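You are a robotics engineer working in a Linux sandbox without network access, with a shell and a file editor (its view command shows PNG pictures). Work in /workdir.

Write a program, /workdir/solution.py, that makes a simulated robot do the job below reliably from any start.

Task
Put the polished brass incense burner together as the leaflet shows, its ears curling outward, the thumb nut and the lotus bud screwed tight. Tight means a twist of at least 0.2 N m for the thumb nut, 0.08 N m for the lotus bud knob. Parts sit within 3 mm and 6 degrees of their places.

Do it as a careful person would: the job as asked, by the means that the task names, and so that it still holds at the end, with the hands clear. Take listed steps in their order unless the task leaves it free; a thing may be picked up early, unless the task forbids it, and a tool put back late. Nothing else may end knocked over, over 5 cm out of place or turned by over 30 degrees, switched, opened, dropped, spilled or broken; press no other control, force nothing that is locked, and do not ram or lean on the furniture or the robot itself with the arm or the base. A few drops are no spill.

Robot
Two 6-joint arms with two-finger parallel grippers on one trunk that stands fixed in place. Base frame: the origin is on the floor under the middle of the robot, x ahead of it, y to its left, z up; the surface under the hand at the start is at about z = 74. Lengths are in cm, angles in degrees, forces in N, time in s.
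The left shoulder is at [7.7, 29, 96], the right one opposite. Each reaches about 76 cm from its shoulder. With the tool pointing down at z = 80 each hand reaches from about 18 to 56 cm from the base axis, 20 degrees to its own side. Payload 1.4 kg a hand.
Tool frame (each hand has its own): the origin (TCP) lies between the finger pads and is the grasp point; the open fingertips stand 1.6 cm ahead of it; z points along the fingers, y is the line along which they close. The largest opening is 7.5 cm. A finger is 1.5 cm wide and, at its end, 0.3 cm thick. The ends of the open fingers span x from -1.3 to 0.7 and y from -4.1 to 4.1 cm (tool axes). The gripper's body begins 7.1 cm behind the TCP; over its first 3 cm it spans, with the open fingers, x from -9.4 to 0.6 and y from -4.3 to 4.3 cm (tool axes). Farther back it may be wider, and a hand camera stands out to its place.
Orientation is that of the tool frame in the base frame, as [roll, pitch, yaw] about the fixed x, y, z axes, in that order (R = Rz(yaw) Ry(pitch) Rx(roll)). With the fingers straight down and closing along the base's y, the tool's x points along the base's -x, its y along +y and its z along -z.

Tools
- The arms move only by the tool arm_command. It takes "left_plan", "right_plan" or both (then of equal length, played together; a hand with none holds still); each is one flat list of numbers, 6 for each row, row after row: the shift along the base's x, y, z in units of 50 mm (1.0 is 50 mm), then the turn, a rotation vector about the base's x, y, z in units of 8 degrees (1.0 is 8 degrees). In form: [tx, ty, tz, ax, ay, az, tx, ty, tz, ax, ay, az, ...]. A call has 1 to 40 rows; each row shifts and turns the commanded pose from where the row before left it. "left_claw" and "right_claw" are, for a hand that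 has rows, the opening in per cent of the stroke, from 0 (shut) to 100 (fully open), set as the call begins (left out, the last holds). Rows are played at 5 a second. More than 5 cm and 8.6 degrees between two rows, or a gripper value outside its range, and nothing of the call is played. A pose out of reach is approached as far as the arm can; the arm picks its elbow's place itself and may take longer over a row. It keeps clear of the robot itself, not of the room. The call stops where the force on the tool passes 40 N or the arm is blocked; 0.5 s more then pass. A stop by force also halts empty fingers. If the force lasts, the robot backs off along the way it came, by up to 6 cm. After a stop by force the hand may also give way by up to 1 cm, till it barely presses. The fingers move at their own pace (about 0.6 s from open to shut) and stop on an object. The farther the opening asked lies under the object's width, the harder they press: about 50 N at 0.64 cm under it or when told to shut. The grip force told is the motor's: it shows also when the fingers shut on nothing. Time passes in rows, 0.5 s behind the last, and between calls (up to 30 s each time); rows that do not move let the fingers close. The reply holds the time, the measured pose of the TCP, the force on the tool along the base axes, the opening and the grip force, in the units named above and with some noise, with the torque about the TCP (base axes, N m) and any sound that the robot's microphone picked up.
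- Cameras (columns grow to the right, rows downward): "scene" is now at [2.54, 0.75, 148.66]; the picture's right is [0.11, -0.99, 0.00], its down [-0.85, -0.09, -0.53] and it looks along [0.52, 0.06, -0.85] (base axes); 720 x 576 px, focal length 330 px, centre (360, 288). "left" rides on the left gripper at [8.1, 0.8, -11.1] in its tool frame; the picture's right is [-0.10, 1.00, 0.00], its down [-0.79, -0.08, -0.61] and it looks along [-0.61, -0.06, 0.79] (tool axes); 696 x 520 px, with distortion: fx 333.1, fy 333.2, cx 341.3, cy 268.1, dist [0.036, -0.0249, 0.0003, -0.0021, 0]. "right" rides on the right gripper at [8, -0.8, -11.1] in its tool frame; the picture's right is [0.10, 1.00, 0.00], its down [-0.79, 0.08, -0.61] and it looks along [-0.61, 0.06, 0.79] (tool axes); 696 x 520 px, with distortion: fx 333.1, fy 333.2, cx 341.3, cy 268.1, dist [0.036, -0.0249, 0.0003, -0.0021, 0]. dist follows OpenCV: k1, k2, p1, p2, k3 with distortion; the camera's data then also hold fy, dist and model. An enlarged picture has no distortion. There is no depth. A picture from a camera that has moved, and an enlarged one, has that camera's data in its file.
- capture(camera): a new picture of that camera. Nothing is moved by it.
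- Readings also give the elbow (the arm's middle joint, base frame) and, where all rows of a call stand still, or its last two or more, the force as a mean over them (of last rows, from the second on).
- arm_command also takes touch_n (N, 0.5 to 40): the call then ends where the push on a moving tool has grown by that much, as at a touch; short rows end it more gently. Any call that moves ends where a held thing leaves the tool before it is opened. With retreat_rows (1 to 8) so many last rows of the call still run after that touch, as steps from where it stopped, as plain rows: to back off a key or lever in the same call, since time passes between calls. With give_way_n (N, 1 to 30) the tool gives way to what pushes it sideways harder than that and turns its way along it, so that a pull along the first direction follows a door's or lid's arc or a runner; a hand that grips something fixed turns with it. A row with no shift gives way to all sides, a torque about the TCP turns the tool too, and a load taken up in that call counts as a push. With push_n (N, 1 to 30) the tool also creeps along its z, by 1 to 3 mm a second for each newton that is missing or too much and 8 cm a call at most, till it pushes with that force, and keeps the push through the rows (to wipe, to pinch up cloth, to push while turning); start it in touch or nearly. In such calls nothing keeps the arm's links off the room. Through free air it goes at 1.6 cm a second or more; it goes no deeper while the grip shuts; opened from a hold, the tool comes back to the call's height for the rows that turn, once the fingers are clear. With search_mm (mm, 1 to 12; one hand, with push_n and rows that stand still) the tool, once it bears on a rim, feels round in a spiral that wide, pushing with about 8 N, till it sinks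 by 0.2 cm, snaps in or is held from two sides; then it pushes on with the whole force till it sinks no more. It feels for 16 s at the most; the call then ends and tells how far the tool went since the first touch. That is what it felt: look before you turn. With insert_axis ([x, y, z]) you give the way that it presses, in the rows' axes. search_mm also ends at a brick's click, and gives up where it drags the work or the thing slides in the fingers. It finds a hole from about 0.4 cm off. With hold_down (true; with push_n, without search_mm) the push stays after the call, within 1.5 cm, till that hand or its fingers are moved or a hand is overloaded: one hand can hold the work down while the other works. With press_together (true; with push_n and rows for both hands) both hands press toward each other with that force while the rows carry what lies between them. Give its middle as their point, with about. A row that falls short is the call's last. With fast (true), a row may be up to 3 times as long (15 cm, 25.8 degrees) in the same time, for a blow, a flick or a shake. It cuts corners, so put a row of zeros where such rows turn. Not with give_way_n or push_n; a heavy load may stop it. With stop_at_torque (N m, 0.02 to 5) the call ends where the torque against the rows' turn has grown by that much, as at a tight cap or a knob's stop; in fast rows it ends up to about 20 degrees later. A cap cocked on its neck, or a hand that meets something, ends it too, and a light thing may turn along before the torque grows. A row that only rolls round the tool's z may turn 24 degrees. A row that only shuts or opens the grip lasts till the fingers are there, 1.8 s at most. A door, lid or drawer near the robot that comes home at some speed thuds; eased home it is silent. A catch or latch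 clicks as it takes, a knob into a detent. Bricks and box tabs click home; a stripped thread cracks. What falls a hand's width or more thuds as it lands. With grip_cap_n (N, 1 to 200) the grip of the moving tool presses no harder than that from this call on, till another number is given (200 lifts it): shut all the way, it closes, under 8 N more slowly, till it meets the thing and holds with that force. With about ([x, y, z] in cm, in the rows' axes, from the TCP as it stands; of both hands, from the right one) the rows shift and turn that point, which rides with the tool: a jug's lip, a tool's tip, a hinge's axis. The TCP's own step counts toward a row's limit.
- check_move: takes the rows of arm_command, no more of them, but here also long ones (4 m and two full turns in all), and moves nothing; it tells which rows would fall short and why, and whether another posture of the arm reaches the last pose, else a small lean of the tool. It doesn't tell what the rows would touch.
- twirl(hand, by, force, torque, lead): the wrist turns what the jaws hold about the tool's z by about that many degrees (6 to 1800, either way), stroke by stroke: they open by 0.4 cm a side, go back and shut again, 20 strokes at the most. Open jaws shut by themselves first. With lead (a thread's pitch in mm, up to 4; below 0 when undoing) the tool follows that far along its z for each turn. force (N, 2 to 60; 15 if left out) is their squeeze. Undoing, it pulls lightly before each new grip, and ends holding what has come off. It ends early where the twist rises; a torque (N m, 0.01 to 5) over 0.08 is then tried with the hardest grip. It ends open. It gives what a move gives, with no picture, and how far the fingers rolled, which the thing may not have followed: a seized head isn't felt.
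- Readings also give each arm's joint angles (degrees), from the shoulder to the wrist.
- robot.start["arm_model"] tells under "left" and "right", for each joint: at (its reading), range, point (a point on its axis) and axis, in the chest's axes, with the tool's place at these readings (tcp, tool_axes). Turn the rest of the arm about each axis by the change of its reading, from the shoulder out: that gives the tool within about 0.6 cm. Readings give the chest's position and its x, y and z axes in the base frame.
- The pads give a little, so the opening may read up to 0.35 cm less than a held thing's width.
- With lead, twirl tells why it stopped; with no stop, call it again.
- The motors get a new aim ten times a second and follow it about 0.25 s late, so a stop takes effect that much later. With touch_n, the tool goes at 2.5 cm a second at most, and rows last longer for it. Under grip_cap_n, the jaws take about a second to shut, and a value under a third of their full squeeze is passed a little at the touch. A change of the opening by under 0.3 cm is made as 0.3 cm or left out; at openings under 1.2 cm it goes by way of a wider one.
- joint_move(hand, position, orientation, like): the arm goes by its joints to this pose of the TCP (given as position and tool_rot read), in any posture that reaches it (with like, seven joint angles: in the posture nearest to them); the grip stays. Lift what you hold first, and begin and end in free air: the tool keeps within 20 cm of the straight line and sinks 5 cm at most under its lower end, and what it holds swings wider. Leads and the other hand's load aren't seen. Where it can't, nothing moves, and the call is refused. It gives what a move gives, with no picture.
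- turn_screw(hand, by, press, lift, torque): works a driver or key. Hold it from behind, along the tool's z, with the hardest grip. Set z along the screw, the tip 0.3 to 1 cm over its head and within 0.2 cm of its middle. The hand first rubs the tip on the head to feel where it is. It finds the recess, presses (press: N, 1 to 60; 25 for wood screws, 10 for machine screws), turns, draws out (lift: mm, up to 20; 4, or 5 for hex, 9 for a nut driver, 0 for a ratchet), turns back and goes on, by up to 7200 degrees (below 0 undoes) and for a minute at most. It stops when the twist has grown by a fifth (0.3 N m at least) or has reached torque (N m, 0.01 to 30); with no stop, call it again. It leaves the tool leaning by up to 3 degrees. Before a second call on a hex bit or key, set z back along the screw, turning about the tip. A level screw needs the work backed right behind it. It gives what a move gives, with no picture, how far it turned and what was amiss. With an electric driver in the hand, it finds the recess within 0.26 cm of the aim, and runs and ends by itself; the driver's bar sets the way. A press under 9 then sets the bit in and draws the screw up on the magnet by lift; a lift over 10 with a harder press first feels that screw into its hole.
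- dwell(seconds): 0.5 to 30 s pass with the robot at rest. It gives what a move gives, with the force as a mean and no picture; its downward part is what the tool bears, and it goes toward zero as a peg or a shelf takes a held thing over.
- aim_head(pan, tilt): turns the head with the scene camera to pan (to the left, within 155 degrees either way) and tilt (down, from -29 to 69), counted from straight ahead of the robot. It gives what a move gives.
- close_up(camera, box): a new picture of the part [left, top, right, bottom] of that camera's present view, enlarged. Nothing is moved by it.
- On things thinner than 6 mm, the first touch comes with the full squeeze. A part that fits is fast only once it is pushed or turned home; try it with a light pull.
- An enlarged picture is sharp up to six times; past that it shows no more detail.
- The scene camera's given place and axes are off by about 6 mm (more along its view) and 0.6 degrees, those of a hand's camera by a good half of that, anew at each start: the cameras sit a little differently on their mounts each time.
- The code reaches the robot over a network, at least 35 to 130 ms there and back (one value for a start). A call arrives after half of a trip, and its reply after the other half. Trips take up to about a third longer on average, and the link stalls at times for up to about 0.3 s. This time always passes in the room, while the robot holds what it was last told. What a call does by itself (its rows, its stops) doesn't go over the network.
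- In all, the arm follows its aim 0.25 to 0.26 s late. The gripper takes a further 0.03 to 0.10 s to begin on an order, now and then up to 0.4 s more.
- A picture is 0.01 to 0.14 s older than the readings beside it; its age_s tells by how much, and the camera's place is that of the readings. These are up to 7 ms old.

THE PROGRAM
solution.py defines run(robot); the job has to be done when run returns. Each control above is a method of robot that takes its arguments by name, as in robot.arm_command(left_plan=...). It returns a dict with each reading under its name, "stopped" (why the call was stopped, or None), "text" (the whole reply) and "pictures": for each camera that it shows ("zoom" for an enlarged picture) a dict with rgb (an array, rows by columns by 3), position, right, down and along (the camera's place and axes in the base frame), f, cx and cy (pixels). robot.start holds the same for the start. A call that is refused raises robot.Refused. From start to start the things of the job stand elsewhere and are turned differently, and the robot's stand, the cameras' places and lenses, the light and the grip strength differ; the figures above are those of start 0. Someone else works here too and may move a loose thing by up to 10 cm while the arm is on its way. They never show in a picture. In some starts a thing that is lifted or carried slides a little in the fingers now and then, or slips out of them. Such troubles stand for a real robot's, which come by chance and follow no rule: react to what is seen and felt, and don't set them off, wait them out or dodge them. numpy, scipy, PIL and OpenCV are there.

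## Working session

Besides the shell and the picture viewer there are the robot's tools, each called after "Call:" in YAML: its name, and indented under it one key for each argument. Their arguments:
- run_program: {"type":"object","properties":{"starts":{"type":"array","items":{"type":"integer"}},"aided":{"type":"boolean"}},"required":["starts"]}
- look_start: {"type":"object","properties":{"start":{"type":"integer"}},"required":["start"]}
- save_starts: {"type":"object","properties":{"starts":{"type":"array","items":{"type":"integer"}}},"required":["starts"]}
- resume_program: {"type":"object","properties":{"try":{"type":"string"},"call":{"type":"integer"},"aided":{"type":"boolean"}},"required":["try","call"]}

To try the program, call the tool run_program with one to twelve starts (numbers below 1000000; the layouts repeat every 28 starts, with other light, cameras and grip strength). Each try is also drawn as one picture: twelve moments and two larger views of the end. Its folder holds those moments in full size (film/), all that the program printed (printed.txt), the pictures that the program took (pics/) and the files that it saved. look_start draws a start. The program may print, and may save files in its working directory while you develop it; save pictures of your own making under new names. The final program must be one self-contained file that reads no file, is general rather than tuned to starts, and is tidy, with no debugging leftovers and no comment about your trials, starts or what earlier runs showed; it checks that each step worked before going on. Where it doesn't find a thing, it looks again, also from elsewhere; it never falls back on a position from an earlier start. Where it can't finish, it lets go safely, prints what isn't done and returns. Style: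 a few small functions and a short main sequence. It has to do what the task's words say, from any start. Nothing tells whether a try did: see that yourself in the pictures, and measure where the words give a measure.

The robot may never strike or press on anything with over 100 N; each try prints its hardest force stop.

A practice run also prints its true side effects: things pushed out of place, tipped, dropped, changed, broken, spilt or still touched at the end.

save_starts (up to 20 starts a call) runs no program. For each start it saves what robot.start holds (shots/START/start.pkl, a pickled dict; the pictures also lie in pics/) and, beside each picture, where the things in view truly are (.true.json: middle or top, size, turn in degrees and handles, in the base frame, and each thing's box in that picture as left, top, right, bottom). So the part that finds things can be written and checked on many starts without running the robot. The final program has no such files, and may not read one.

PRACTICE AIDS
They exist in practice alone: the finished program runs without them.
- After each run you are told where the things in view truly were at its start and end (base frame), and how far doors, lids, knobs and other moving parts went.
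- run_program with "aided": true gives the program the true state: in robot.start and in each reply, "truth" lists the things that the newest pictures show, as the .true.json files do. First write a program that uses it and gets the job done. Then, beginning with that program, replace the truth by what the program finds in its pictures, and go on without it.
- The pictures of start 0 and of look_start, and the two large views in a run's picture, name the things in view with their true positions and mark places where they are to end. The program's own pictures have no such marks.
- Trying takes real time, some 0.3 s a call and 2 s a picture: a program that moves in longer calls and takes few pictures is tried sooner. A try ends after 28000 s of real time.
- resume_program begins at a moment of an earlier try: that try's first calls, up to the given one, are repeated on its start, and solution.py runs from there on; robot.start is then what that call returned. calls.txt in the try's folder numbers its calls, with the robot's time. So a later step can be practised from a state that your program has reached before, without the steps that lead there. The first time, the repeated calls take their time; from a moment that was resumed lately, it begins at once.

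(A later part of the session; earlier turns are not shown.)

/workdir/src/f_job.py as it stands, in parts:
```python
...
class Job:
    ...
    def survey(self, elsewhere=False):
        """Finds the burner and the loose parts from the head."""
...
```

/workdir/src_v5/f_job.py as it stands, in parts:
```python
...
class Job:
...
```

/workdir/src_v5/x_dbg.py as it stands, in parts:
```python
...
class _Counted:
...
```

```bash
cd /workdir; cat src/a_geo.py src/c_parts.py src/c_z_find.py; cat tools/tplan.py tools/tfind.py tools/summ.sh tools/main_dev.py
```

```text
"""Puts the brass incense burner together with two soft arms and their cameras.

Every part is known by its shape. Its pose comes from matching the shape's edges to pictures, first of the head camera
and then of the hand cameras, which also tell where the hands truly are. Lengths are in cm, poses are 4 x 4 matrices.
"""
from collections import namedtuple
from itertools import chain

import cv2
import numpy as np
from scipy.spatial import cKDTree
from scipy.spatial.transform import Rotation as Rot

X, Y, Z = np.eye(3)
DOWN = np.diag([-1.0, 1.0, -1.0])


def pose(place=(0, 0, 0), rotation=np.eye(3)):
    T = np.eye(4)
    T[:3, :3], T[:3, 3] = rotation, place
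    return T


def turn(axis, degrees):
    return Rot.from_rotvec(unit(axis) * np.radians(degrees)).as_matrix()


def unit(v):
    return v / (np.linalg.norm(v, axis=-1, keepdims=True) + 1e-12)


def apply(T, points):
    return np.asarray(points, float) @ T[:3, :3].T + T[:3, 3]


def nudged(T, step):
    """T shifted by step[:3] and turned about its own origin by the rotation vector step[3:] (radians)."""
    return pose(T[:3, 3] + step[:3], Rot.from_rotvec(step[3:]).as_matrix() @ T[:3, :3])


def difference(A, B):
    """The step that takes pose A to pose B."""
    return np.r_[B[:3, 3] - A[:3, 3], Rot.from_matrix(B[:3, :3] @ A[:3, :3].T).as_rotvec()]


def about(point, rotation):
    return pose(point, rotation) @ pose(-point)


def raised(T, height):
    return pose(height * Z) @ T


def backed(T, distance):
    return T @ pose(-distance * Z)


inv = np.linalg.inv
norm = np.linalg.norm


# The parts. Each one's frame has its origin in the middle of its foot and z upward, as it sits in the burner.

TABLE = 74.0
PAD = 0.7  # how far ahead of the TCP the fingers hold
LIGHT = 4  # N, the push that lets a thread take


def mouth(x, y, z, at=0.0):
    return box(x, y, z, z + 0.005, at)[1:]


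def stud(r, z0, z1):
    return lathe([(0, z0), (r, z0), (r, z1 - 0.1), (r - 0.08, z1), (0, z1)], 16)


def turned(profile):
    return lathe([(0, profile[0][1]), *profile, (0, profile[-1][1])])


def spun(T, angles):
    """T turned about its own z by each of the angles."""
    return [T @ pose(rotation=turn(Z, angle)) for angle in angles]


def grasps(pads, leans):
    """Tool poses that close along the y of one of the pads' frames, leaning from its z by each of the angles."""
    return [T @ pose(rotation=turn(Y, angle) @ DOWN) @ pose(-PAD * Z) for T in pads for angle in leans]


def within(degrees, of=0):
    return range(of - degrees, of + degrees + 1, 5)


def resting(mesh, rotation, yaws):
    """Poses in which the shape, turned so, rests on z = 0 with its middle over the origin."""
    points = mesh.faces.reshape(-1, 3) @ rotation.T
    T = pose(-np.r_[(rotation @ mesh.middle)[:2], points[:, 2].min()], rotation)
    return [pose(rotation=turn(Z, yaw)) @ T for yaw in yaws]


class Part(Body):
    """weight: N. width: across the grip. symmetry: the turns about its z that leave it alike. rests: the ways it may be
    found, as (shape, rotation, yaws). lays: the rotations it can be set down in. seat: its pose on its base, and entry:
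    how far above that it meets the base. twist (N m) and press (N): what screws it tight. takes: the tool's poses as the
    fingers close, which lead to the grasps."""

    def __init__(self, name, shape, weight, width, holds, symmetry, rests, lays, base=None, seat=None, entry=0, twist=0, press=0,
                 takes=None):
        super().__init__(shape)
        self.name, self.shape, self.weight, self.width = name, shape, weight, width
        self.grasps, self.takes = np.array(holds), np.array(takes or holds)
        self.symmetry, self.rests, self.lays = symmetry, rests, lays
        self.base, self.seat, self.entry, self.twist, self.press = base, seat, entry, twist, press


ROUND, HALF, BOTH, ANY = range(0, 360, 15), range(0, 180, 15), (0, 180), (0,)
UP, LEANING, LYING, SLUMPED, OVER = (turn(Y, angle) for angle in (0, 8, 87, 98.5, 180))
FINGER = np.array([[(x1, y1, z), (x0, y1, z), (x0, y0, z), (x1, y0, z)] for z, x0, x1, y0, y1 in (
    (-5.7, -9.0, 0.52, 0.37, 2.6), (-3.27, -4.82, 0.55, 0.2, 1.6), (-1.57, -3.12, 0.62, 0.06, 0.78),
    (-0.07, -1.91, 0.56, 0, 0.5), (1.45, -0.58, 0.54, 0, 0.27))])
HOLDER = apply(pose(rotation=turn(Y, -3)), box(2.54, 2.32, 0, 1.8))


def fingers(gap):
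    finger = FINGER + gap / 2 * Y
    return [capped(finger), capped(finger[:, ::-1] * [1, -1, 1])]


def make_plinth():
    """Held by its post."""
    shape = Mesh(box(13.95, 9.87, 0, 1.3), box(11.48, 7.61, 1.3, 2.02), box(1.18, 0.62, 2.02, 8.05), stud(0.29, 8.05, 10.04))
    return Part("plinth", shape, 14, 0.9, grasps(spun(pose(5.5 * Z), range(0, 360, 90)), within(40)), ANY, [(shape, UP, HALF)], [])


def make_stem(plinth):
    """Held by its upper flange."""
    shape = Mesh(turned([(2.69, 0), (2.69, 0.4), (1.48, 0.97), (1.32, 1.5), (1.735, 1.5), (1.735, 2.67), (1.3, 2.67), (1.56, 3.23),
                         (2.09, 3.69), (2.1, 4)]), mouth(1.27, 0.77, 4))
    rests = [(shape, UP, HALF), (shape, SLUMPED, ROUND), (shape, OVER, ANY)]
    return Part("stem", shape, 3.6, 4.2, grasps(spun(pose(3.75 * Z), range(0, 360, 30)), within(135)), BOTH, rests, [UP, SLUMPED],
                plinth, pose(2.07 * Z), 7.97)


def make_bowl(plinth):
    """Held by its rim. Far away, the fingers may meet the rim askew, and the bowl rights itself in them."""
    profile = [(2.2, 0), (3.58, 0.5), (4.59, 1.08), (5.21, 1.75), (5.73, 2.35), (5.9, 2.95), (5.86, 3.55), (5.57, 4.15), (4.96, 4.73),
               (4.64, 5.12), (4.75, 6.6), (4.37, 6.6), (4.45, 5.18), (5.2, 4.1), (5.45, 3.1), (5, 2), (3.9, 1.2), (1.33, 0.9), (1.33, 2.48)]
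    shape = Mesh(turned(profile), mouth(1.2, 0.72, 2.48), *[box(1.8, 1.17, 2.57, 4.75, x) for x in (-6.5, 6.5)],
                 *[mouth(1.08, 0.62, 4.75, x) for x in (-6.7, 6.7)])
    rim = [[T for around in spun(pose(), HALF) for T in spun(around @ pose([0, 4.5, 6.3], turn(X, -skew)), BOTH)] for skew in (0, 18, 33)]
    rests = [(shape, UP, HALF), *[(shape, turn(turn(Z, angle) @ X, 18), HALF) for angle in range(0, 360, 60)]]
    return Part("bowl", shape, 9, 0.5, grasps(3 * rim[0], within(50)), BOTH, rests, [UP], plinth, pose(6.05 * Z), 4.0,
                takes=grasps(sum(rim, []), within(50)))


def make_nut(bowl):
    """Held by its knurled head."""
    shape = Mesh(turned([(0.78, 0), (0.78, 1.46), (1.36, 1.46), (1.345, 2.86), (0.8, 2.94)]))
    holds = grasps(spun(pose(2.5 * Z), BOTH), within(120)) + grasps(spun(pose(1.8 * Z), BOTH), within(55, 180))
    rests = [(shape, UP, ANY), (shape, LYING, ROUND), (shape, OVER, ANY)]
    return Part("thumb nut", shape, 1, 2.8, holds, ROUND, rests, [LEANING, LYING, turn(Y, 112)],
                bowl, pose(2.45 * Z), 1.45, 0.26, LIGHT)


def make_ear(name, bowl):
    """Held between its back and the underside of its curl, which are parallel; with the very fingertips if it lies flat."""
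    outline = [((-0.72, 2.0), (0.69, 2.0)), ((-0.72, 3.56), (0.79, 3.42)), ((0.07, 5.71), (1.32, 4.88)),
               ((1.72, 7.1), (2.19, 5.49)), ((2.83, 6.89), (2.77, 5.21)), ((3.1, 6.52), (3.24, 5.65))]
    stacks = [capped([[(a, 0.28, b), (c, 0.28, d), (c, -0.28, d), (a, -0.28, b)] for (c, d), (a, b) in outline]),
              box(0.82, 0.56, 0, 2.0, -0.04)]
    shape, pads, flat = Mesh(*stacks), spun(pose([2.2, 0, 6.15], turn(Y, 49)), (90, 270)), [turn(X, 90), turn(X, -90)]
    holds = grasps(pads, within(45)) + [backed(T, 0.8) for T in grasps(pads, [*within(40, -90), *within(40, 90)])]
    rests = [(Mesh(*stacks, HOLDER), turn(Y, 3), ROUND), *[(shape, rotation, ROUND) for rotation in flat]]
    return Part(name, shape, 0.5, 2.1, holds, ANY, rests, flat, bowl, pose([6.72, 0, 2.97]), 1.8)


def make_lid(bowl):
    """Held by its boss."""
    shape = Mesh(turned([(4.26, 0), (4.26, 0.7), (4.87, 0.7), (4.88, 0.96), (4.36, 1.11), (4.19, 1.7), (4.03, 2.1), (3.78, 2.4),
                         (3.22, 2.7), (2.38, 3.0), (1.62, 3.3), (1.3, 3.44), (1.27, 4.78)]), stud(0.25, 4.78, 5.67))
    return Part("lid", shape, 3.3, 2.6, grasps([pose(4.45 * Z)], within(45)), ROUND, [(shape, UP, ANY)], [UP], bowl, pose(5.9 * Z), 0.7)


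def make_bud(lid):
    """Held by its belly, and pressed hard while it is tightened, or the lid would turn along."""
    shape = Mesh(turned([(1.09, 0), (1.1, 0.25), (0.72, 0.68), (1.08, 1.25), (1.31, 1.6), (1.35, 2), (1.33, 2.4), (1.2, 2.7),
                         (0.97, 3.1), (0.58, 3.5), (0.02, 4)]))
    rests = [(shape, UP, ANY), (shape, LYING, ROUND)]
    return Part("lotus bud", shape, 1.1, 2.7, grasps(spun(pose(2.05 * Z), BOTH), within(135)), ROUND, rests, [LEANING, LYING],
                lid, pose(4.78 * Z), 0.9, 0.12, 14)


def burner():
    """The parts, in the order of the leaflet."""
    plinth = make_plinth()
    bowl = make_bowl(plinth)
    lid = make_lid(bowl)
    return [plinth, make_stem(plinth), bowl, make_nut(bowl), make_ear("first ear", bowl), make_ear("second ear", bowl), lid, make_bud(lid)]


# Finding the parts on the table

def brass(view):
    """1 where the picture shows brass over the table."""
    hue, saturation, value = cv2.split(cv2.cvtColor(cv2.GaussianBlur(view.rgb, (0, 0), 1.0), cv2.COLOR_RGB2HSV))
    x, y, _ = view.at_height(np.indices(view.size).T, TABLE).transpose(2, 0, 1)
    return np.float32((x > 16) & (x < 74) & (y > -60) & (y < 65) & (hue > 26) & (hue < 68) & (saturation > 0.35) & (value > 45))


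def silhouette(view, body, margin=0.0):
    mask = np.zeros(view.size[::-1], np.uint8)
    for face in np.int32(view.pixels(apply(body.T, body.mesh.faces)) + 0.5):
        cv2.fillConvexPoly(mask, face, 1)
    width = 2 * round(margin * view.f / view.depth(body.middle())) + 1
    return cv2.dilate(mask, np.ones((width, width), np.uint8)) > 0


def brass_spots(view, mask, size):
    """The pixels round which the mask looks most like a lone patch of that size."""
    width = size * view.f / view.depth(view.at_height(view.size / 2, TABLE))
    near, around = (cv2.GaussianBlur(mask, (0, 0), k * width) for k in (0.3, 0.6))
    merit, spots = np.where(near > 0.1, 2 + near - (1.6 if size < 4 else 0.6) * around, 0).astype(np.float32), []
    while merit.max() > 0 and len(spots) < 2 + 25 / size:
        spots.append(cv2.minMaxLoc(merit)[3])
        cv2.circle(merit, spots[-1], int(max(0.6 * width, 40)), 0, -1)
    return np.array(spots).reshape(-1, 2)


def match(view, mask, mesh, T):
    """Fits the shape, starting from T and resting on the table. Gives a score, the shape and its pose."""
    body = Body(mesh, T)
    for reaches in ((8, 5), (4, 3, 2)):
        middle = body.middle()
        height = middle[2] - body.cloud()[:, 2].min() + TABLE + 0.4
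        body.T = pose(view.at_height(view.pixels(middle), height) - middle) @ body.T
        shown = fit([view], [body], {body: doubt(1, 0.3, 4, 20)}, (), reaches).share
    inside = mask[silhouette(view, body)]
    beyond = mask[silhouette(view, body, 0.8) & ~silhouette(view, body, 0.2)].sum() / (inside.sum() + 1)
    return shown - min(beyond, 1) / 2 - (inside.sum() <= 0.03 * len(inside)), mesh, body.T


def find(view, mask, rests, last):
    """The shape and pose that best match a brass patch, of the last known ones and of the ways a thing may rest.
    The pose is None if none does."""
    spots = [spot for spot in brass_spots(view, mask, rests[0][0].breadth) if view.at_height(spot, TABLE + 3)[0] < 68]
    matches = [(0.5, rests[0][0], None)]
    if last.T is not None:
        score, mesh, T = match(view, mask, last.mesh, last.T)
        matches.append((score + 0.05, mesh, T))
    for mesh, rotation, yaws in rests:
        if max(m[0] for m in matches) > 0.75 and (rests[-1][0].size > 5 or len(matches) == 2):
            break
        lying = resting(mesh, rotation, yaws)
        height = apply(lying[0], mesh.middle)[2]
        poses = [pose(view.at_height(spot, TABLE + 0.4 + height) - height * Z) @ T for spot in spots for T in lying]
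        matches += [match(view, mask, mesh, T) for T in likeliest(view, Body(mesh), poses, (), 1.5 + 0.3 * mesh.size)[:4]]
    _, mesh, T = max(matches, key=lambda m: m[0])
    dbg('find', np.round(sorted([m[0] for m in matches])[::-1][:3], 2), level=2)  # dbg
    if T is not None:
        mask[silhouette(view, Body(mesh, T), 0.4)] = 0
    return mesh, T


def head_view(robot):
    """The table in four enlarged pictures of the head camera, joined into one."""
    robot.aim_head(pan=0, tilt=58)
    whole = View(robot.capture(camera="scene")["pictures"]["scene"])
    (left, top), (right, _), (_, bottom) = whole.pixels(np.array([(80, 72, TABLE), (45, -50, TABLE), (17, 0, TABLE)])).astype(int).tolist()
    width = (right - left) // 10 * 5
    height = width * 4 // 5
    tiles = [[robot.close_up(camera="scene", box=[u, v, u + width, v + height])["pictures"]["zoom"] for u in (left, left + width)]
             for v in (top, top + height)]
    rgb = np.vstack([np.hstack([tile["rgb"] for tile in row]) for row in tiles])
    return View({**tiles[0][0], "rgb": rgb[:len(rgb) * (bottom - top) // (2 * height)]})


def bare_spots(view):
    """Places where the view shows the bare green table."""
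    hue, saturation, _ = cv2.split(cv2.cvtColor(view.rgb, cv2.COLOR_RGB2HSV))
    bare = cv2.erode(np.uint8((hue > 75) & (hue < 200) & (saturation > 0.1)), np.ones((9, 9), np.uint8))
    ring = 3 * np.array([turn(Z, angle) @ X for angle in ROUND] + [0 * X])
    return [p for p in np.mgrid[26:48:5, -50:51:5, TABLE:TABLE + 1].reshape(3, -1).T
            if bare[tuple(np.clip(view.pixels(p + ring), 0, view.size - 1).astype(int).T[::-1])].all()]
import sys; sys.path.insert(0,'/workdir/tools')
from dv import *
class R: pass
def mkjob(n,upto):
    r=R(); r.start=pickle.load(open(f'/workdir/shots/{n}/start.pkl','rb')); job=Job(r)
    for p,T in zip(job.parts,pickle.load(open(f'/workdir/cache/parts{n}.pkl','rb'))):
        p.T=T; p.mesh=p.rests[0][0]
    job.spots=[p for p in np.mgrid[26:48:5,-50:51:5,TABLE:TABLE+1].reshape(3,-1).T if (p[0]<37 or p[1]<-38) and -46<p[1]<46]
    job.plinth_miss()
    if upto: job.parts[0].T=WORK; job.built=[job.parts[0]]
    for p in job.parts[1:upto]:
        if p.mesh is not p.shape: job.holders.append(Body(Mesh(HOLDER),p.T))
        p.T=min(job.seats(p),key=lambda T:norm(difference(T,p.T)[3:])); p.mesh=p.shape; job.built.append(p)
    for h in job.hands:
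        h.read=job.lookout(h) if upto else aimed([26,44*np.sign(h.base[1]),98],30*np.sign(h.base[1])); h.aim=h.angles(h.read)
    return job
def chain(job,p):
    for _ in range(5):
        t=time.time()
        try: plan=job.plan(p,job.hands)
        except Trouble as e: print('   ',e); return
        if time.time()-t>3: print(f'    {time.time()-t:.1f}s')
        if plan.regrips==0: return
        p.T=settled(p,plan.goal)
if __name__=='__main__':
  for k in map(int,sys.argv[1].split(',')):
    for n in (map(int,sys.argv[2].split(',')) if len(sys.argv)>2 else range(12)):
        job=mkjob(n,k); p=job.parts[k]; print(n,p.middle().round(),p.T[:3,2].round(1),end=' '); chain(job,p)
"""tfind.py RUN/dNNN ... : reruns the head finder on a survey"""
import sys; sys.path.insert(0,'/workdir/tools')
from dv import *
def survey_view(path):
    path=glob.glob(path+'*.pkl')[0]; d=pickle.load(open(path,'rb')); run=os.path.dirname(path); T,read,f,c,call,_=d['views'][0]
    js=[(g,json.load(open(g))) for g in sorted(glob.glob(run+'/pics/*zoom.json'))]; js=[g for g,j in js if j['position'][2]>130]
    k=sorted(glob.glob(run+'/d*_survey.pkl')).index(path); ps=[]
    for g in js[2*k:2*k+2]:
        p=json.load(open(g)); p['rgb']=np.array(Image.open(g[:-5]+'.png').convert('RGB')); ps.append(p)
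    return View({**ps[0],'rgb':np.hstack([p['rgb'] for p in ps])}),dict(d['bodies'])
if __name__=='__main__':
  import builtins; ims=[]
  for a in sys.argv[2:]:
    v,b=survey_view(a); parts=burner(); n=int(sys.argv[1]); mask=brass(v); t=time.time(); print(a)
    for p in parts[:n]: p.T=b[p.name]; mask[silhouette(v,p,0.4)]=0
    builtins.dbg=lambda *a,level=1: print(a[1],end=' ')
    for p in sorted(parts[n:],key=lambda p:(-max(p.shape.breadth,3),p is parts[n])):
        p.mesh,p.T=find(v,mask,p.rests); print(p.name,None if p.T is None else (p.middle().round(),p.T[:3,2]))
    print(round(time.time()-t),'s'); ims.append(draw(v,[p for p in parts if p.T is not None]))
  mont(ims,1)
# summ.sh RUN : short digest of each start's log
for d in /workdir/runs/$1_start*; do echo "== $d $(tail -1 $d/printed.txt)"; grep -E 'CHECKPOINT|TROUBLE' $d/log.txt | sed -E 's/^\[([0-9]+) [0-9]+s\] CHECKPOINT ([a-z_]+).*/\2@\1/; s/^\[([0-9]+) [0-9]+s\] TROUBLE (.{0,60}).*/<<\1 \2>>/' | tr '\n' ' '; echo; done
_run = run
def run(robot):
    robot = _Counted(robot)
    if not STATE: return _run(robot)
    job = restore(robot, STATE)
    for part in job.parts:
        if part not in job.built and not build(job, part): break
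    clear_hands(job)
```

```bash
cd /workdir; cat src/b_vis.py; cat tools/dv.py | head -60; cat tools/build.py
```

```text
# Shapes and pictures

def lathe(profile, n=48):
    a = np.arange(n) * 2 * np.pi / n
    return np.array([np.c_[r * np.cos(a), r * np.sin(a), np.full(n, z)] for r, z in profile])


def capped(rings):
    rings = np.array(rings, float)
    return np.array([rings[0] * 0 + rings[0].mean(0), *rings, rings[-1] * 0 + rings[-1].mean(0)])


def box(x, y, z0, z1, at=0.0):
    return capped([[(at + i * x / 2, j * y / 2, z) for i, j in ((1, 1), (-1, 1), (-1, -1), (1, -1))] for z in (z0, z1)])


class Mesh:
    """A shape made of stacks of rings, with its edges and a cloud of points on its surface."""

    def __init__(self, *stacks):
        self.stacks, faces, edges = stacks, [], []
        for P in stacks:
            Q = np.roll(P, -1, 1)
            N = unit(np.cross(Q[1:] - P[:-1], P[1:] - Q[:-1]))
            faces += [np.stack(t, 2).reshape(-1, 3, 3) for t in ((P[:-1], Q[:-1], Q[1:]), (P[:-1], Q[1:], P[1:]))]
            edges += [np.stack(e, 2).reshape(-1, 4, 3) for e in
                      ((P[1:-1], Q[1:-1], N[:-1], N[1:]), (P[:-1], P[1:], np.roll(N, 1, 1), N))]
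        self.faces, self.edges = np.concatenate(faces), np.concatenate(edges)
        self.sharp = (self.edges[:, 2] * self.edges[:, 3]).sum(1) < 0.8
        points = np.linspace(self.edges[:, 0], self.edges[:, 1], 12).reshape(-1, 3)
        self.cloud = points[np.unique(np.round(points / 0.8), axis=0, return_index=True)[1]]
        self.middle, extent = (points.min(0) + points.max(0)) / 2, np.ptp(points, axis=0)
        self.size, self.breadth = extent.max(), max(extent[:2].min(), 2.5)


class Body:
    def __init__(self, mesh, T=None):
        self.mesh, self.T, self.mover = mesh, T, self

    def cloud(self):
        return apply(self.T, self.mesh.cloud)

    def middle(self):
        return apply(self.T, self.mesh.middle)


class Rider:
    """A shape that rides with the camera of a view: the fingers, or what they hold."""

    def __init__(self, view, mesh, T):
        self.mover, self.mesh, self.offset = view, mesh, inv(view.T) @ T

    @property
    def T(self):
        return self.mover.T @ self.offset


class View:
    """A picture without distortion and the pose T of its camera."""

    def __init__(self, picture):
        U, _, V = np.linalg.svd(np.array([picture[k] for k in ("right", "down", "along")], float).T)
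        self.read = self.T = pose(picture["position"], U @ V)
        self.f, self.centre = picture["f"], np.array([picture["cx"], picture["cy"]]) - 0.5
        self.rgb = np.asarray(picture["rgb"]).astype(np.float32)
        self.size = np.array(self.rgb.shape[1::-1])
        r, g, b = cv2.split(cv2.GaussianBlur(self.rgb, (0, 0), 1.0) + 14)
        self.features = np.dstack([np.sqrt(r + g + b) / 12, 1.3 * (g - b) / (g + b), 1.3 * (r - g) / (r + g)])
        self.maps = {}

    def pixels(self, points):
        return self.centre + self.f * ((points - self.T[:3, 3]) @ self.T[:3, :2]) / self.depth(points)[..., None]

    def depth(self, points):
        return np.maximum((points - self.T[:3, 3]) @ self.T[:3, 2], 0.5)

    def at_height(self, pixels, z):
        rays = (pixels - self.centre) / self.f @ self.T[:3, :2].T + self.T[:3, 2]
        return self.T[:3, 3] + rays * (z - self.T[2, 3]) / np.minimum(rays[..., 2:], -0.01)

    def normals(self, points, directions):
        d = unit(self.pixels(points + 0.01 * directions) - self.pixels(points))
        return np.c_[-d[:, 1], d[:, 0]]

    def unhidden(self, points, faces):
        """Which points lie in the picture and behind none of the triangles."""
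        uv, t, z = self.pixels(points), self.pixels(faces), self.depth(faces)
        seen = ((uv > 4) & (uv < self.size - 5)).all(1)
        e1, e2 = t[:, 1] - t[:, 0], t[:, 2] - t[:, 0]
        area = e1[:, 0] * e2[:, 1] - e1[:, 1] * e2[:, 0]
        front = (area < -1e-3) & (z.min(1) > 1)
        t, z, e1, e2, area = t[front], z[front], e1[front], e2[front], area[front]
        low, high, u, v = t.min(1), t.max(1), uv[:, :1], uv[:, 1:]
        i, j = np.nonzero((u >= low[:, 0]) & (u <= high[:, 0]) & (v >= low[:, 1]) & (v <= high[:, 1]))
        d = uv[i] - t[j, 0]
        a = (d[:, 0] * e2[j, 1] - d[:, 1] * e2[j, 0]) / area[j]
        b = (e1[j, 0] * d[:, 1] - e1[j, 1] * d[:, 0]) / area[j]
        nearness = (1 - a - b) / z[j, 0] + a / z[j, 1] + b / z[j, 2]
        seen[i[(a > -1e-3) & (b > -1e-3) & (a + b < 1.001) & (nearness * (self.depth(points)[i] - 0.15) > 1)]] = False
        return seen

    def edge_maps(self, shrink):
        """Edge strength in eight directions, in the picture shrunk by that factor."""
        if shrink not in self.maps:
            small = cv2.resize(self.features, None, fx=1 / shrink, fy=1 / shrink, interpolation=cv2.INTER_AREA)
            gy, gx = np.gradient(small, axis=(0, 1))
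            s = [norm(gx * np.cos(a) + gy * np.sin(a), axis=2) for a in np.arange(8) * np.pi / 8]
            s = np.array([cv2.GaussianBlur((e / (e + 0.05)).astype(np.float32), (0, 0), 0.7) for e in s])
            self.maps[shrink] = np.pad(s - 0.7 * np.roll(s, 4, 0), ((0, 0), (64, 64), (64, 64)))
        return self.maps[shrink]


def visible(view, body, others, count=600):
    """Points along those edges of the body that the view should show, and their directions, in the body's frame."""
    a, b, n1, n2 = body.mesh.edges.transpose(1, 0, 2)
    ray = apply(inv(body.T), view.T[:3, 3]) - a
    front1, front2 = (ray * n1).sum(1) > 0, (ray * n2).sum(1) > 0
    drawn = (front1 != front2) | (body.mesh.sharp & front1)
    a, b = a[drawn], b[drawn]
    length = norm(view.pixels(apply(body.T, a)) - view.pixels(apply(body.T, b)), axis=1)
    total = np.cumsum(length)
    at = np.arange(1, total[-1], max(3.0, total[-1] / count))
    i = np.searchsorted(total, at)
    points = b[i] + (a - b)[i] * ((total[i] - at) / length[i])[:, None]
    faces = np.concatenate([apply(o.T, o.mesh.faces) for o in {body, *others}])
    seen = view.unhidden(apply(body.T, points), faces)
    return points[seen], unit(b - a)[i][seen]


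def nearest_edges(view, body, points, directions, reach):
    """For each point: its pixel, its normal, and the offset and strength of the likeliest edge within reach pixels."""
    world = apply(body.T, points)
    uv, n = view.pixels(world), view.normals(world, directions @ body.T[:3, :3].T)
    t = np.arange(-int(reach) - 3, int(reach) + 4)
    line, along = uv[:, None] + t[:, None] * n[:, None], 1.5 * n[:, None, ::-1] * [1, -1]
    f = sum(cv2.remap(view.features, np.float32(line + k * along), None, cv2.INTER_LINEAR, borderMode=cv2.BORDER_REPLICATE)
            for k in (-1, 0, 1)) / 3
    s = norm(f[:, 2:] - f[:, :-2], axis=2)
    s, t = s / (s + 0.08), t[2:-2]
    a, b, c = s[:, :-2], s[:, 1:-1], s[:, 2:]
    merit = b * ((b >= a) & (b > c)) * np.exp(-(t / reach) ** 2)
    i, k = np.arange(len(s)), merit.argmax(1)
    a, b, c = a[i, k], b[i, k], c[i, k]
    offset = t[k] + np.clip(0.5 * (c - a) / (2 * b - a - c + 1e-9), -0.5, 0.5)
    return uv, n, offset, np.where(merit[i, k] > 0, np.clip((b - 0.15) / 0.45, 0, 1), 0)


def doubt(across, up, tilt, yaw):
    return np.r_[across, across, up, np.radians([tilt, tilt, yaw])]


class Match:
    """From how many edge points the pictures (rows) show of the bodies (columns), and how many they should."""

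    def __init__(self, shown, expected):
        self.share, self.support = shown.sum() / (expected.sum() + 3), (shown - 0.4 * expected).sum()
        self.of_views, self.of_bodies = (shown.sum(axis) / (expected.sum(axis) + 3) for axis in (1, 0))


def fit(views, bodies, loose, others=(), reaches=(16, 8, 4, 2.5)):
    """Moves the loose bodies and views, given as {thing: doubt}, till the bodies' edges match the pictures."""
    index = {thing: slice(6 * i, 6 * i + 6) for i, thing in enumerate(loose)}
    first = [thing.T for thing in loose]
    prior = np.concatenate(list(loose.values())) ** -2.0
    for reach in reaches:
        pairs = [(i, j, view, body, *visible(view, body, [*bodies, *others])) for i, view in enumerate(views)
                 for j, body in enumerate(bodies) if {view, body.mover} & index.keys() and body.mover is not view]
        for _ in range(4):
            H, g = np.diag(prior), prior * np.concatenate([difference(thing.T, T) for thing, T in zip(loose, first)])
            counts = np.zeros((2, len(views), len(bodies)))
            for i, j, view, body, points, directions in (pair for pair in pairs if len(pair[-1]) > 3):
                uv, n, offset, strength = nearest_edges(view, body, points, directions, reach)
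                world = apply(body.T, points)
                G = np.c_[view.f * n, -((uv - view.centre) * n).sum(1)] @ view.T[:3, :3].T / view.depth(world)[:, None]
                J = np.zeros((len(world), len(g)))
                for thing, sign in ((body.mover, 1), (view, -1)):
                    if thing in index:
                        J[:, index[thing]] = sign * np.c_[G, np.cross(world - thing.T[:3, 3], G)]
                weight = strength / (reach ** 2 + (2.5 * offset) ** 2)
                H, g = H + J.T @ (J * weight[:, None]), g + J.T @ (weight * offset)
                counts[:, i, j] = strength[np.abs(offset) < 1.5].sum(), len(points)
            step = np.linalg.solve(H, g)
            for thing in loose:
                thing.T = nudged(thing.T, step[index[thing]])
    return Match(*counts)


def best_fit(views, bodies, thing, guesses, leeway, others, reaches):
    """Fits one of the views or bodies where it is, then from one guess after the other till one matches clearly. Keeps the best."""
    first, tries = thing.T, []
    for thing.T in chain([first, first], guesses):
        tries.append((fit(views, bodies, {thing: leeway}, others, reaches if tries else reaches[-2:]), thing.T))
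        if tries[-1][0].share > 0.7:
            break
    match, thing.T = max(tries, key=lambda t: t[0].support + 25 * (t is tries[0]))
    dbg('   guesses', np.round([t[0].share for t in tries], 2), np.round([t[0].support for t in tries]), level=2)  # dbg
    return match


def outline(view, bodies, others):
    """Points along the bodies' edges that the view should show, and their directions."""
    edges = [(body.T, *visible(view, body, [*bodies, *others], 200)) for body in bodies]
    return np.concatenate([np.stack([apply(T, points), directions @ T[:3, :3].T]) for T, points, directions in edges], axis=1)


def best_shift(view, body, edges, radius):
    """How well edges near the body match at best when they are shifted across the view by up to radius cm, and that shift."""
    scale = view.f / view.depth(body.middle())
    shrink = max(1, round(scale * radius / 40 + 0.5), round(scale * body.mesh.size / 130))
    if edges.shape[1] < 10:
        return 0.0, np.zeros(3)
    n, pixels = view.normals(*edges), np.clip(view.pixels(edges[0]), 0, view.size - shrink - 1)
    bins = np.round(np.arctan2(n[:, 1], n[:, 0]) * 8 / np.pi).astype(int) % 8
    maps, r = view.edge_maps(shrink), int(scale * radius / shrink) + 1
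    corners = ((pixels + 0.5) / shrink).astype(int) + 64 - r
    score = sum(maps[b, v:v + 2 * r + 1, u:u + 2 * r + 1] for b, (u, v) in zip(bins, corners)) / (len(bins) + 10)
    v, u = np.unravel_index(score.argmax(), score.shape)
    return float(score.max()), view.T[:3, :2] @ [u - r, v - r] * shrink / scale


def likeliest(view, body, poses, others, radius):
    """The poses, each shifted to where the body's edges match best, the likeliest first."""
    bodies = [Body(body.mesh, T) for T in poses]
    matches = [(*best_shift(view, body, outline(view, [body], others), radius), body.T) for body in bodies]
    return [pose(shift) @ T for _, shift, T in sorted(matches, key=lambda match: -match[0])]
import json,pickle,glob,os,sys,time
from PIL import Image
for _f in sorted(glob.glob('/workdir/src/[a-w]_*.py')):
    exec(compile(open(_f).read(),_f,'exec'))
np.set_printoptions(suppress=True,linewidth=200,precision=2)
def readpose(r,s): return pose(r[s+'_position'],Rot.from_euler('xyz',r[s+'_tool_rot'],degrees=True).as_matrix())
def dd(A,B):
    d=difference(A,B); return np.r_[d[:3],np.degrees(d[3:])]
def load(path):
    path=path.replace('.png',''); p=json.load(open(path+'.json')); p['rgb']=np.array(Image.open(path+'.png').convert('RGB'))
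    v=View(p); v.name=path; return v
def draw(view,bodies,blockers=(),sc=1,flip=False):
    im=cv2.resize(view.rgb.astype(np.uint8),None,fx=sc,fy=sc,interpolation=cv2.INTER_CUBIC)
    for b in bodies:
        P,D=visible(view,b,[*bodies,*blockers],500)[:2]
        if len(P)<1: continue
        uv,n,o,s=nearest_edges(view,b,P,D,2.5)
        for p,oo,ss in zip(uv,o,s):
            cv2.circle(im,tuple(np.round(((p+.5)*sc-.5)*16).astype(int)),14,(0,255,255) if abs(oo)<1.5 and ss>.3 else (255,0,255),-1,cv2.LINE_AA,4)
    return np.ascontiguousarray(im[::-1,::-1]) if flip else im
def mont(ims,cols,out='/workdir/v/a.png',sc=1):
    h=max(i.shape[0] for i in ims);w=max(i.shape[1] for i in ims)
    M=np.zeros((h*((len(ims)+cols-1)//cols),w*cols,3),np.uint8)
    for k,i in enumerate(ims): M[k//cols*h:k//cols*h+i.shape[0],k%cols*w:k%cols*w+i.shape[1]]=i
    if sc!=1: M=cv2.resize(M,None,fx=sc,fy=sc,interpolation=cv2.INTER_AREA)
    Image.fromarray(M).save(out)
def at(x,y,z,yaw=0): return pose([x,y,z],turn(Z,yaw))
import builtins
builtins.dbg=lambda *a,level=1: print(*a)
builtins.dbg_view=lambda *a: None
class _F: pass
def dviews(path):
    """views and body poses of a dNNN pickle"""
    path=glob.glob(path+'*.pkl')[0]; d=pickle.load(open(path,'rb')); run=os.path.dirname(path); out=[]
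    js=[(f,json.load(open(f))) for f in sorted(glob.glob(run+'/pics/*zoom.json'))]
    for T,read,f,c,call,fg in d['views']:
        name=min(js,key=lambda j:norm(np.array(j[1]['position'])-read[:3,3])+abs(j[1]['f']-f)+norm(np.array([j[1]['cx'],j[1]['cy']])-.5-c))[0]
        v=load(name[:-5]); v.T=T; out.append(v)
        if fg: v.fingers=Body(Mesh(*fingers(fg[1])),fg[0]); v.gap=fg[1]
    return out,dict(d['bodies'])
"""build.py final | dev MAIN.py [checkpoint.pkl]"""
import sys,glob,base64
src=''.join(open(f).read() for f in sorted(glob.glob('/workdir/src/[a-w]_*.py')))
if sys.argv[1]=='final':
    src=''.join(l for l in src.splitlines(True) if not l.rstrip().endswith('# dbg'))
else:
    src+=open('/workdir/src/x_dbg.py').read()
    if len(sys.argv)>3:
        import pickle; print('resume at call',pickle.load(open(sys.argv[3],'rb'))['call'])
        src+=f"import base64\nSTATE=_pickle.loads(base64.b64decode({base64.b64encode(open(sys.argv[3],'rb').read())!r}))\n"
    else: src+='STATE=None\n'
    src+=open(sys.argv[2]).read()
compile(src,'solution.py','exec'); open('/workdir/solution.py','w').write(src)
```

```bash
cd /workdir; export OMP_NUM_THREADS=1; time python3 tools/tplan.py 1,2,3,4,5,6,7 0,2,5,7,10 2>&1 | cut -c1-190
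```

```text
0 [36. 35. 77.] [-0.2 -0.   1. ] plan stem [1.2, -1.0] left 0 [  7  14 122  32  10  78] [-61  46  65  60   5  33] [28. -8. 76.] [0. 0. 1.]
2 [37. 29. 77.] [-0.2 -0.   1. ] plan stem [1.2, 1.2] left 0 [ -5  14 122  29   7  60] [-60  46  65  58   1   4] [28. -8. 76.] [0. 0. 1.]
5 [36. 36. 76.] [-0. -0.  1.] plan stem [1.2, -1.0] left 0 [  8  22 111  44   9  74] [-61  46  65  64   9  62] [28. -8. 76.] [0. 0. 1.]
7 [42. 42. 77.] [ 0. -0.  1.] plan stem [1.2, -1.0] left 0 [19 33 92 46 11 54] [-60  44  69  60  13  64] [28. -8. 76.] [0. 0. 1.]
10 [40. 37. 77.] [-0. -0.  1.] plan stem [1.2, -1.0] left 0 [ 12  27 101  44  13  62] [-60  42  72  53   8  33] [28. -8. 76.] [0. 0. 1.]
0 [55. 42. 78.] [-0.  0.  1.] plan bowl [1.2, -1.0] left 0 [15 46 62 67 20 74] [-59  30  77  70  20  80] [28. -8. 80.] [0. 0. 1.]
2 [54. 31. 78.] [-0.  0.  1.] plan bowl [1.2, -1.0] left 0 [ 3 42 70 65 20 80] [-66  35  70  56  -6 -16] [28. -8. 80.] [0. 0. 1.]
5 [55. 30. 79.] [-0. -0.  1.] plan bowl [1.2, -1.0] left 0 [ 1 43 68 65 19 78] [-66  35  70  56  -6 -16] [28. -8. 80.] [0. 0. 1.]
7 [62. 45. 78.] [0.3 0.  0.9] plan bowl [1.12, -1.0] left 0 [15 61 37 56 20 24] [-56  14 114   9  28  26] [28. -8. 80.] [0. 0. 1.]
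10 [55. 36. 79.] [-0. -0.  1.] plan bowl [1.2, -1.0] left 0 [ 8 43 66 64 19 72] [-66  38  64  60 -10 -30] [28. -8. 80.] [0. 0. 1.]
0 [ 51. -24.  76.] [0. 0. 1.] plan thumb nut [-1.0, 0.65] right 0 [ 13  51  65  64   0 -96] [ 52  13 105  62   0 -94] [28. -8. 82.] [0. 0. 1.]
2 [ 46. -32.  76.] [ 0. -0. -1.] plan thumb nut [-1.0, -1.0, -1.0, -1.0, -1.0, -1.0, -1.0, 0.99] right 3 [  4  31 118  -6  25  28] [  4  52  79  72  16 -33] [ 37. -34.  76.] [-0.7 -0.6 -0.4]
    9.8s
plan thumb nut [-1.0, -1.0, -1.0, 0.53, -1.0, 1.2] right 1 [-23  20 130  11 -32 -57] [-35  48  96  57 -37  57] [ 36. -35.  74.] [0.  0.1 1. ]
    10.2s
plan thumb nut [-1.0, 0.65] right 0 [ -1  24 114  42   0 -96] [ 52  13 105  62   0 -94] [28. -8. 82.] [0. 0. 1.]
5 [ 53. -21.  76.] [ 0. -0.  1.] plan thumb nut [-1.0, 0.19, -1.0, 1.2] right 1 [10 39 93 14 -4 -4] [-12  28 121 -12   5   6] [ 46. -40.  74.] [-0.1  0.   1. ]
    11.6s
plan thumb nut [-1.0, 0.65] right 0 [ -8  43  81  56   0 -93] [ 52  13 105  62   0 -94] [28. -8. 82.] [0. 0. 1.]
7 [ 52. -17.  76.] [0. 0. 1.] plan thumb nut [-1.0, 0.64] right 0 [  21   57   53   72    0 -108] [ 52  13 105  62   0 -94] [28. -8. 82.] [0. 0. 1.]
10 [ 52. -20.  76.] [ 0. -0.  1.] plan thumb nut [-1.0, 0.65] right 0 [ 17  54  59  67  -1 -98] [ 52  13 105  62   0 -94] [28. -8. 82.] [0. 0. 1.]
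0 [ 58. -21.  78.] [ 0. -0.  1.] plan first ear [-1.0, 1.14] right 0 [ -7  67  40  58 -51   7] [  2  19 101  65 -50 -19] [ 31. -15.  83.] [0. 0. 1.]
2 [ 57. -11.  78.] [-0.  0.  1.] plan first ear [0.9, 0.22] left 0 [-30  61  64  -2  17 -55] [-72  -6 138   3 -41 -97] [25. -2. 83.] [0. 0. 1.]
5 [ 57. -11.  78.] [0. 0. 1.] plan first ear [0.9, -1.0] left 0 [-30  63  59   1  19 -54] [-72  -6 138   3 -41 -97] [25. -2. 83.] [0. 0. 1.]
7 [58. -5. 78.] [0. 0. 1.] plan first ear [0.9, -1.0] left 0 [-24  57  69  -3  22 -52] [-72  -6 138   3 -41 -97] [25. -2. 83.] [0. 0. 1.]
10 [ 57. -15.  78.] [ 0.  -0.1  1. ] plan first ear [-1.0, 1.2] right 0 [  0  63  49  47 -50  15] [  2  19 101  65 -50 -19] [ 31. -15.  83.] [0. 0. 1.]
0 [ 58. -12.  78.] [0. 0. 1.] plan second ear [0.9, 0.22] left 0 [-30  64  57   2  17 -55] [-72  -6 138   3 -41 -97] [25. -2. 83.] [0. 0. 1.]
2 [ 57. -20.  78.] [-0. -0.  1.] plan second ear [-1.0, 1.2] right 0 [ -6  65  44  56 -51   7] [  2  19 101  65 -50 -19] [ 31. -15.  83.] [0. 0. 1.]
5 [ 57. -21.  78.] [ 0. -0.  1.] plan second ear [-1.0, 1.2] right 0 [ -7  61  54  47 -51  12] [  2  19 101  65 -50 -19] [ 31. -15.  83.] [0. 0. 1.]
7 [ 58. -15.  78.] [ 0. -0.  1.] plan second ear [-1.0, 1.2] right 0 [  0  64  48  46 -50  18] [  2  19 101  65 -50 -19] [ 31. -15.  83.] [0. 0. 1.]
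10 [57. -5. 78.] [0. 0. 1.] plan second ear [0.9, -1.0] left 0 [-25  56  73  -5  21 -53] [-72  -6 138   3 -41 -97] [25. -2. 83.] [0. 0. 1.]
0 [ 43. -12.  78.] [0. 0. 1.] plan lid [1.2, 1.2] left 0 [-41  62  43  56  36  58] [-59  14  97  28   3   4] [28. -8. 86.] [0. 0. 1.]
2 [ 47. -11.  77.] [ 0. -0.  1.] plan lid [1.2, 1.2] left 0 [-37  63  43  47  37  49] [-59  12 104  20   4   4] [28. -8. 86.] [0. 0. 1.]
5 [42. -9. 78.] [ 0. -0.  1.] plan lid [1.2, 1.2] left 0 [-40  54  57  48  35  55] [-59  14  97  28   3   4] [28. -8. 86.] [0. 0. 1.]
7 [48. -6. 77.] [ 0. -0.  1.] plan lid [1.2, 1.2] left 0 [-34  57  53  47  33  49] [-59  14  97  28   3   4] [28. -8. 86.] [0. 0. 1.]
10 [40. -6. 77.] [-0.1 -0.   1. ] plan lid [1.2, 1.03] left 0 [-38  46  73  43  38  70] [-59  12 104  20   4   4] [28. -8. 86.] [0. 0. 1.]
0 [ 59. -33.  76.] [-1.   0.1  0.1] plan lotus bud [-1.0, -1.0, -1.0, 1.2] right 1 [-4 46 87  3  0  0] [-31  59  64  69 -30  66] [ 46. -40.  74.] [0.  0.1 1. ]
    4.4s
plan lotus bud [-1.0, 1.2] right 0 [ -8  44  80  56   0 -88] [ 52   8  93  79   0 -94] [28. -8. 91.] [0. 0. 1.]
2 [ 45. -21.  76.] [1. 0. 0.] plan lotus bud [-1.0, -1.0, -1.0, -1.0, -1.0, 1.2] right 2 [12 59 55 74 -1  9] [-12  31 108  43  -7  68] [ 36. -28.  75.] [ 0.2 -1.   0.1]
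    5.6s
plan lotus bud [-1.0, -1.0, -1.0, 1.2] right 1 [-23  50  91  61 -30  51] [-16  22 126  20 -40 -71] [ 36. -30.  74.] [0.1 0.1 1. ]
    5.7s
plan lotus bud [-1.0, 1.2] right 0 [  8  24 115  40   0 -97] [ 52   8  93  79   0 -94] [28. -8. 91.] [0. 0. 1.]
5 [ 45. -21.  76.] [-0.9 -0.5  0.1] plan lotus bud [-1.0, -1.0, -1.0, 1.2] right 1 [  9  29 119  -5 -12 -15] [-11  53  82  71 -27  43] [ 36. -25.  74.] [-0.1  0.1  1. ]
    5.9s
plan lotus bud [-1.0, 1.2] right 0 [ 14  32 102  46   0 -31] [ 52   8  93  79   0 -94] [28. -8. 91.] [0. 0. 1.]
7 [ 46. -15.  76.] [0.5 0.9 0.1] plan lotus bud [-1.0, -1.0, -1.0, -1.0, -1.0, 1.2] right 2 [ 23  52  65  60  -2 -38] [  3  26 116  40  -1  43] [ 29. -24.  75.] [ 0.8 -0.6  0.1]
    4.4s
plan lotus bud [-1.0, -1.0, -1.0, 1.2] right 1 [ -6  53  85  74 -19  28] [ -8  19 130  29 -42 -87] [ 31. -25.  74.] [0.  0.1 1. ]
    5.2s
plan lotus bud [-1.0, 1.2] right 0 [  4  23 117  40   0  44] [ 52   8  93  79   0 -94] [28. -8. 91.] [0. 0. 1.]
10 [ 45. -21.  76.] [-0.4 -0.9  0.1] plan lotus bud [-1.0, -1.0, -1.0, 1.2] right 1 [  3  34 108  16 -37 -55] [-10  49  86  67 -24  46] [ 36. -25.  74.] [-0.1  0.1  1. ]
    6.3s
plan lotus bud [-1.0, 1.2] right 0 [ 14  32 102  46   0 -31] [ 52   8  93  79   0 -94] [28. -8. 91.] [0. 0. 1.]
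real	1m40.567s
user	1m36.476s
sys	0m3.860s
```

```bash
cd /workdir; cat > tools/main_survey.py <<'E'
def run(robot):
    robot=_Counted(robot)
    job=Job(robot); job.survey()
E
python3 tools/build.py dev tools/main_survey.py
```

```text
(no output)
```

Call:
run_program:
  starts: [0]

```text
start 0: the program ran to its end; ended at 7 s after 7 calls; force stops 0; side effects: none; picture: runs/029_start0/film.png
truly, at the start (base frame, cm): brass plinth middle [52.0, 9.6, 79.0], turned -109.0 degrees; burner stem middle [35.3, 36.2, 76.4], turned -44.0 degrees; burner bowl middle [54.5, 43.6, 78.1], turned -156.0 degrees; burner ear middle [57.2, -10.1, 78.3], turned 90.0 degrees; burner ear middle [57.2, -19.9, 78.3], turned -90.0 degrees; pierced burner lid middle [42.3, -10.9, 77.6], turned -60.0 degrees; thumb nut middle [50.5, -22.5, 76.3], turned -90.0 degrees; lotus bud knob middle [59.1, -32.1, 75.4], turned 91.0 degrees; long red lacquer board middle [49.3, 33.6, 74.4], turned -86.0 degrees; square red lacquer board middle [51.0, -15.0, 75.3], turned -90.0 degrees
truly, at the end (base frame, cm): brass plinth middle [52.0, 9.6, 79.0], turned -109.0 degrees; burner stem middle [35.3, 36.2, 76.4], turned -44.0 degrees; burner bowl middle [54.5, 43.6, 78.1], turned -156.0 degrees; burner ear middle [57.2, -10.1, 78.3], turned 90.0 degrees; burner ear middle [57.2, -19.9, 78.3], turned -90.0 degrees; pierced burner lid middle [42.3, -10.9, 77.6], turned -60.0 degrees; thumb nut middle [50.5, -22.5, 76.3], turned -90.0 degrees; lotus bud knob middle [59.1, -32.1, 75.4], turned 91.0 degrees; long red lacquer board middle [49.3, 33.6, 74.4], turned -86.0 degrees
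```

```bash
cd /workdir; cat runs/029_start0/log.txt; ls runs/029_start0; python3 -c "
from PIL import Image; im=Image.open('runs/029_start0/d001_survey.jpg'); print(im.size); im.save('v/a.png')"; python3 tools/build.py dev tools/main_dev.py
```

```text
      . travel left [26. 44. 98.] [34.  3. 87. 89.  0.  4.] [2.5, 2.5, 2.5, 2.5, 2.5, 2.5]
      . find [0.82 0.79 0.77]
      . find [0.94 0.94 0.94]
      . find [0.93 0.53 0.5 ]
      . find [0.91 0.91 0.9 ]
      . find [0.88 0.63 0.56]
      . find [0.89 0.89 0.83]
      . find [0.83 0.83 0.83]
      . find [0.83 0.62 0.53]
[7 19s] survey 71 [('plinth', [53.0, 8.0, 79.0, 1.0]), ('stem', [36.0, 35.0, 77.0, 0.99]), ('bowl', [55.0, 42.0, 78.0, 1.0]), ('thumb ', [51.0, -24.0, 76.0, 1.0]), ('first ', [58.0, -21.0, 78.0, 1.0]), ('second', [58.0, -12.0, 78.0, 1.0]), ('lid', [43.0, -12.0, 78.0, 1.0]), ('lotus ', [59.0, -33.0, 76.0, 0.03])]
calls.txt
d001_survey.jpg
d001_survey.pkl
film
film.png
log.txt
pics
printed.txt
solution.py
(1440, 720)
```

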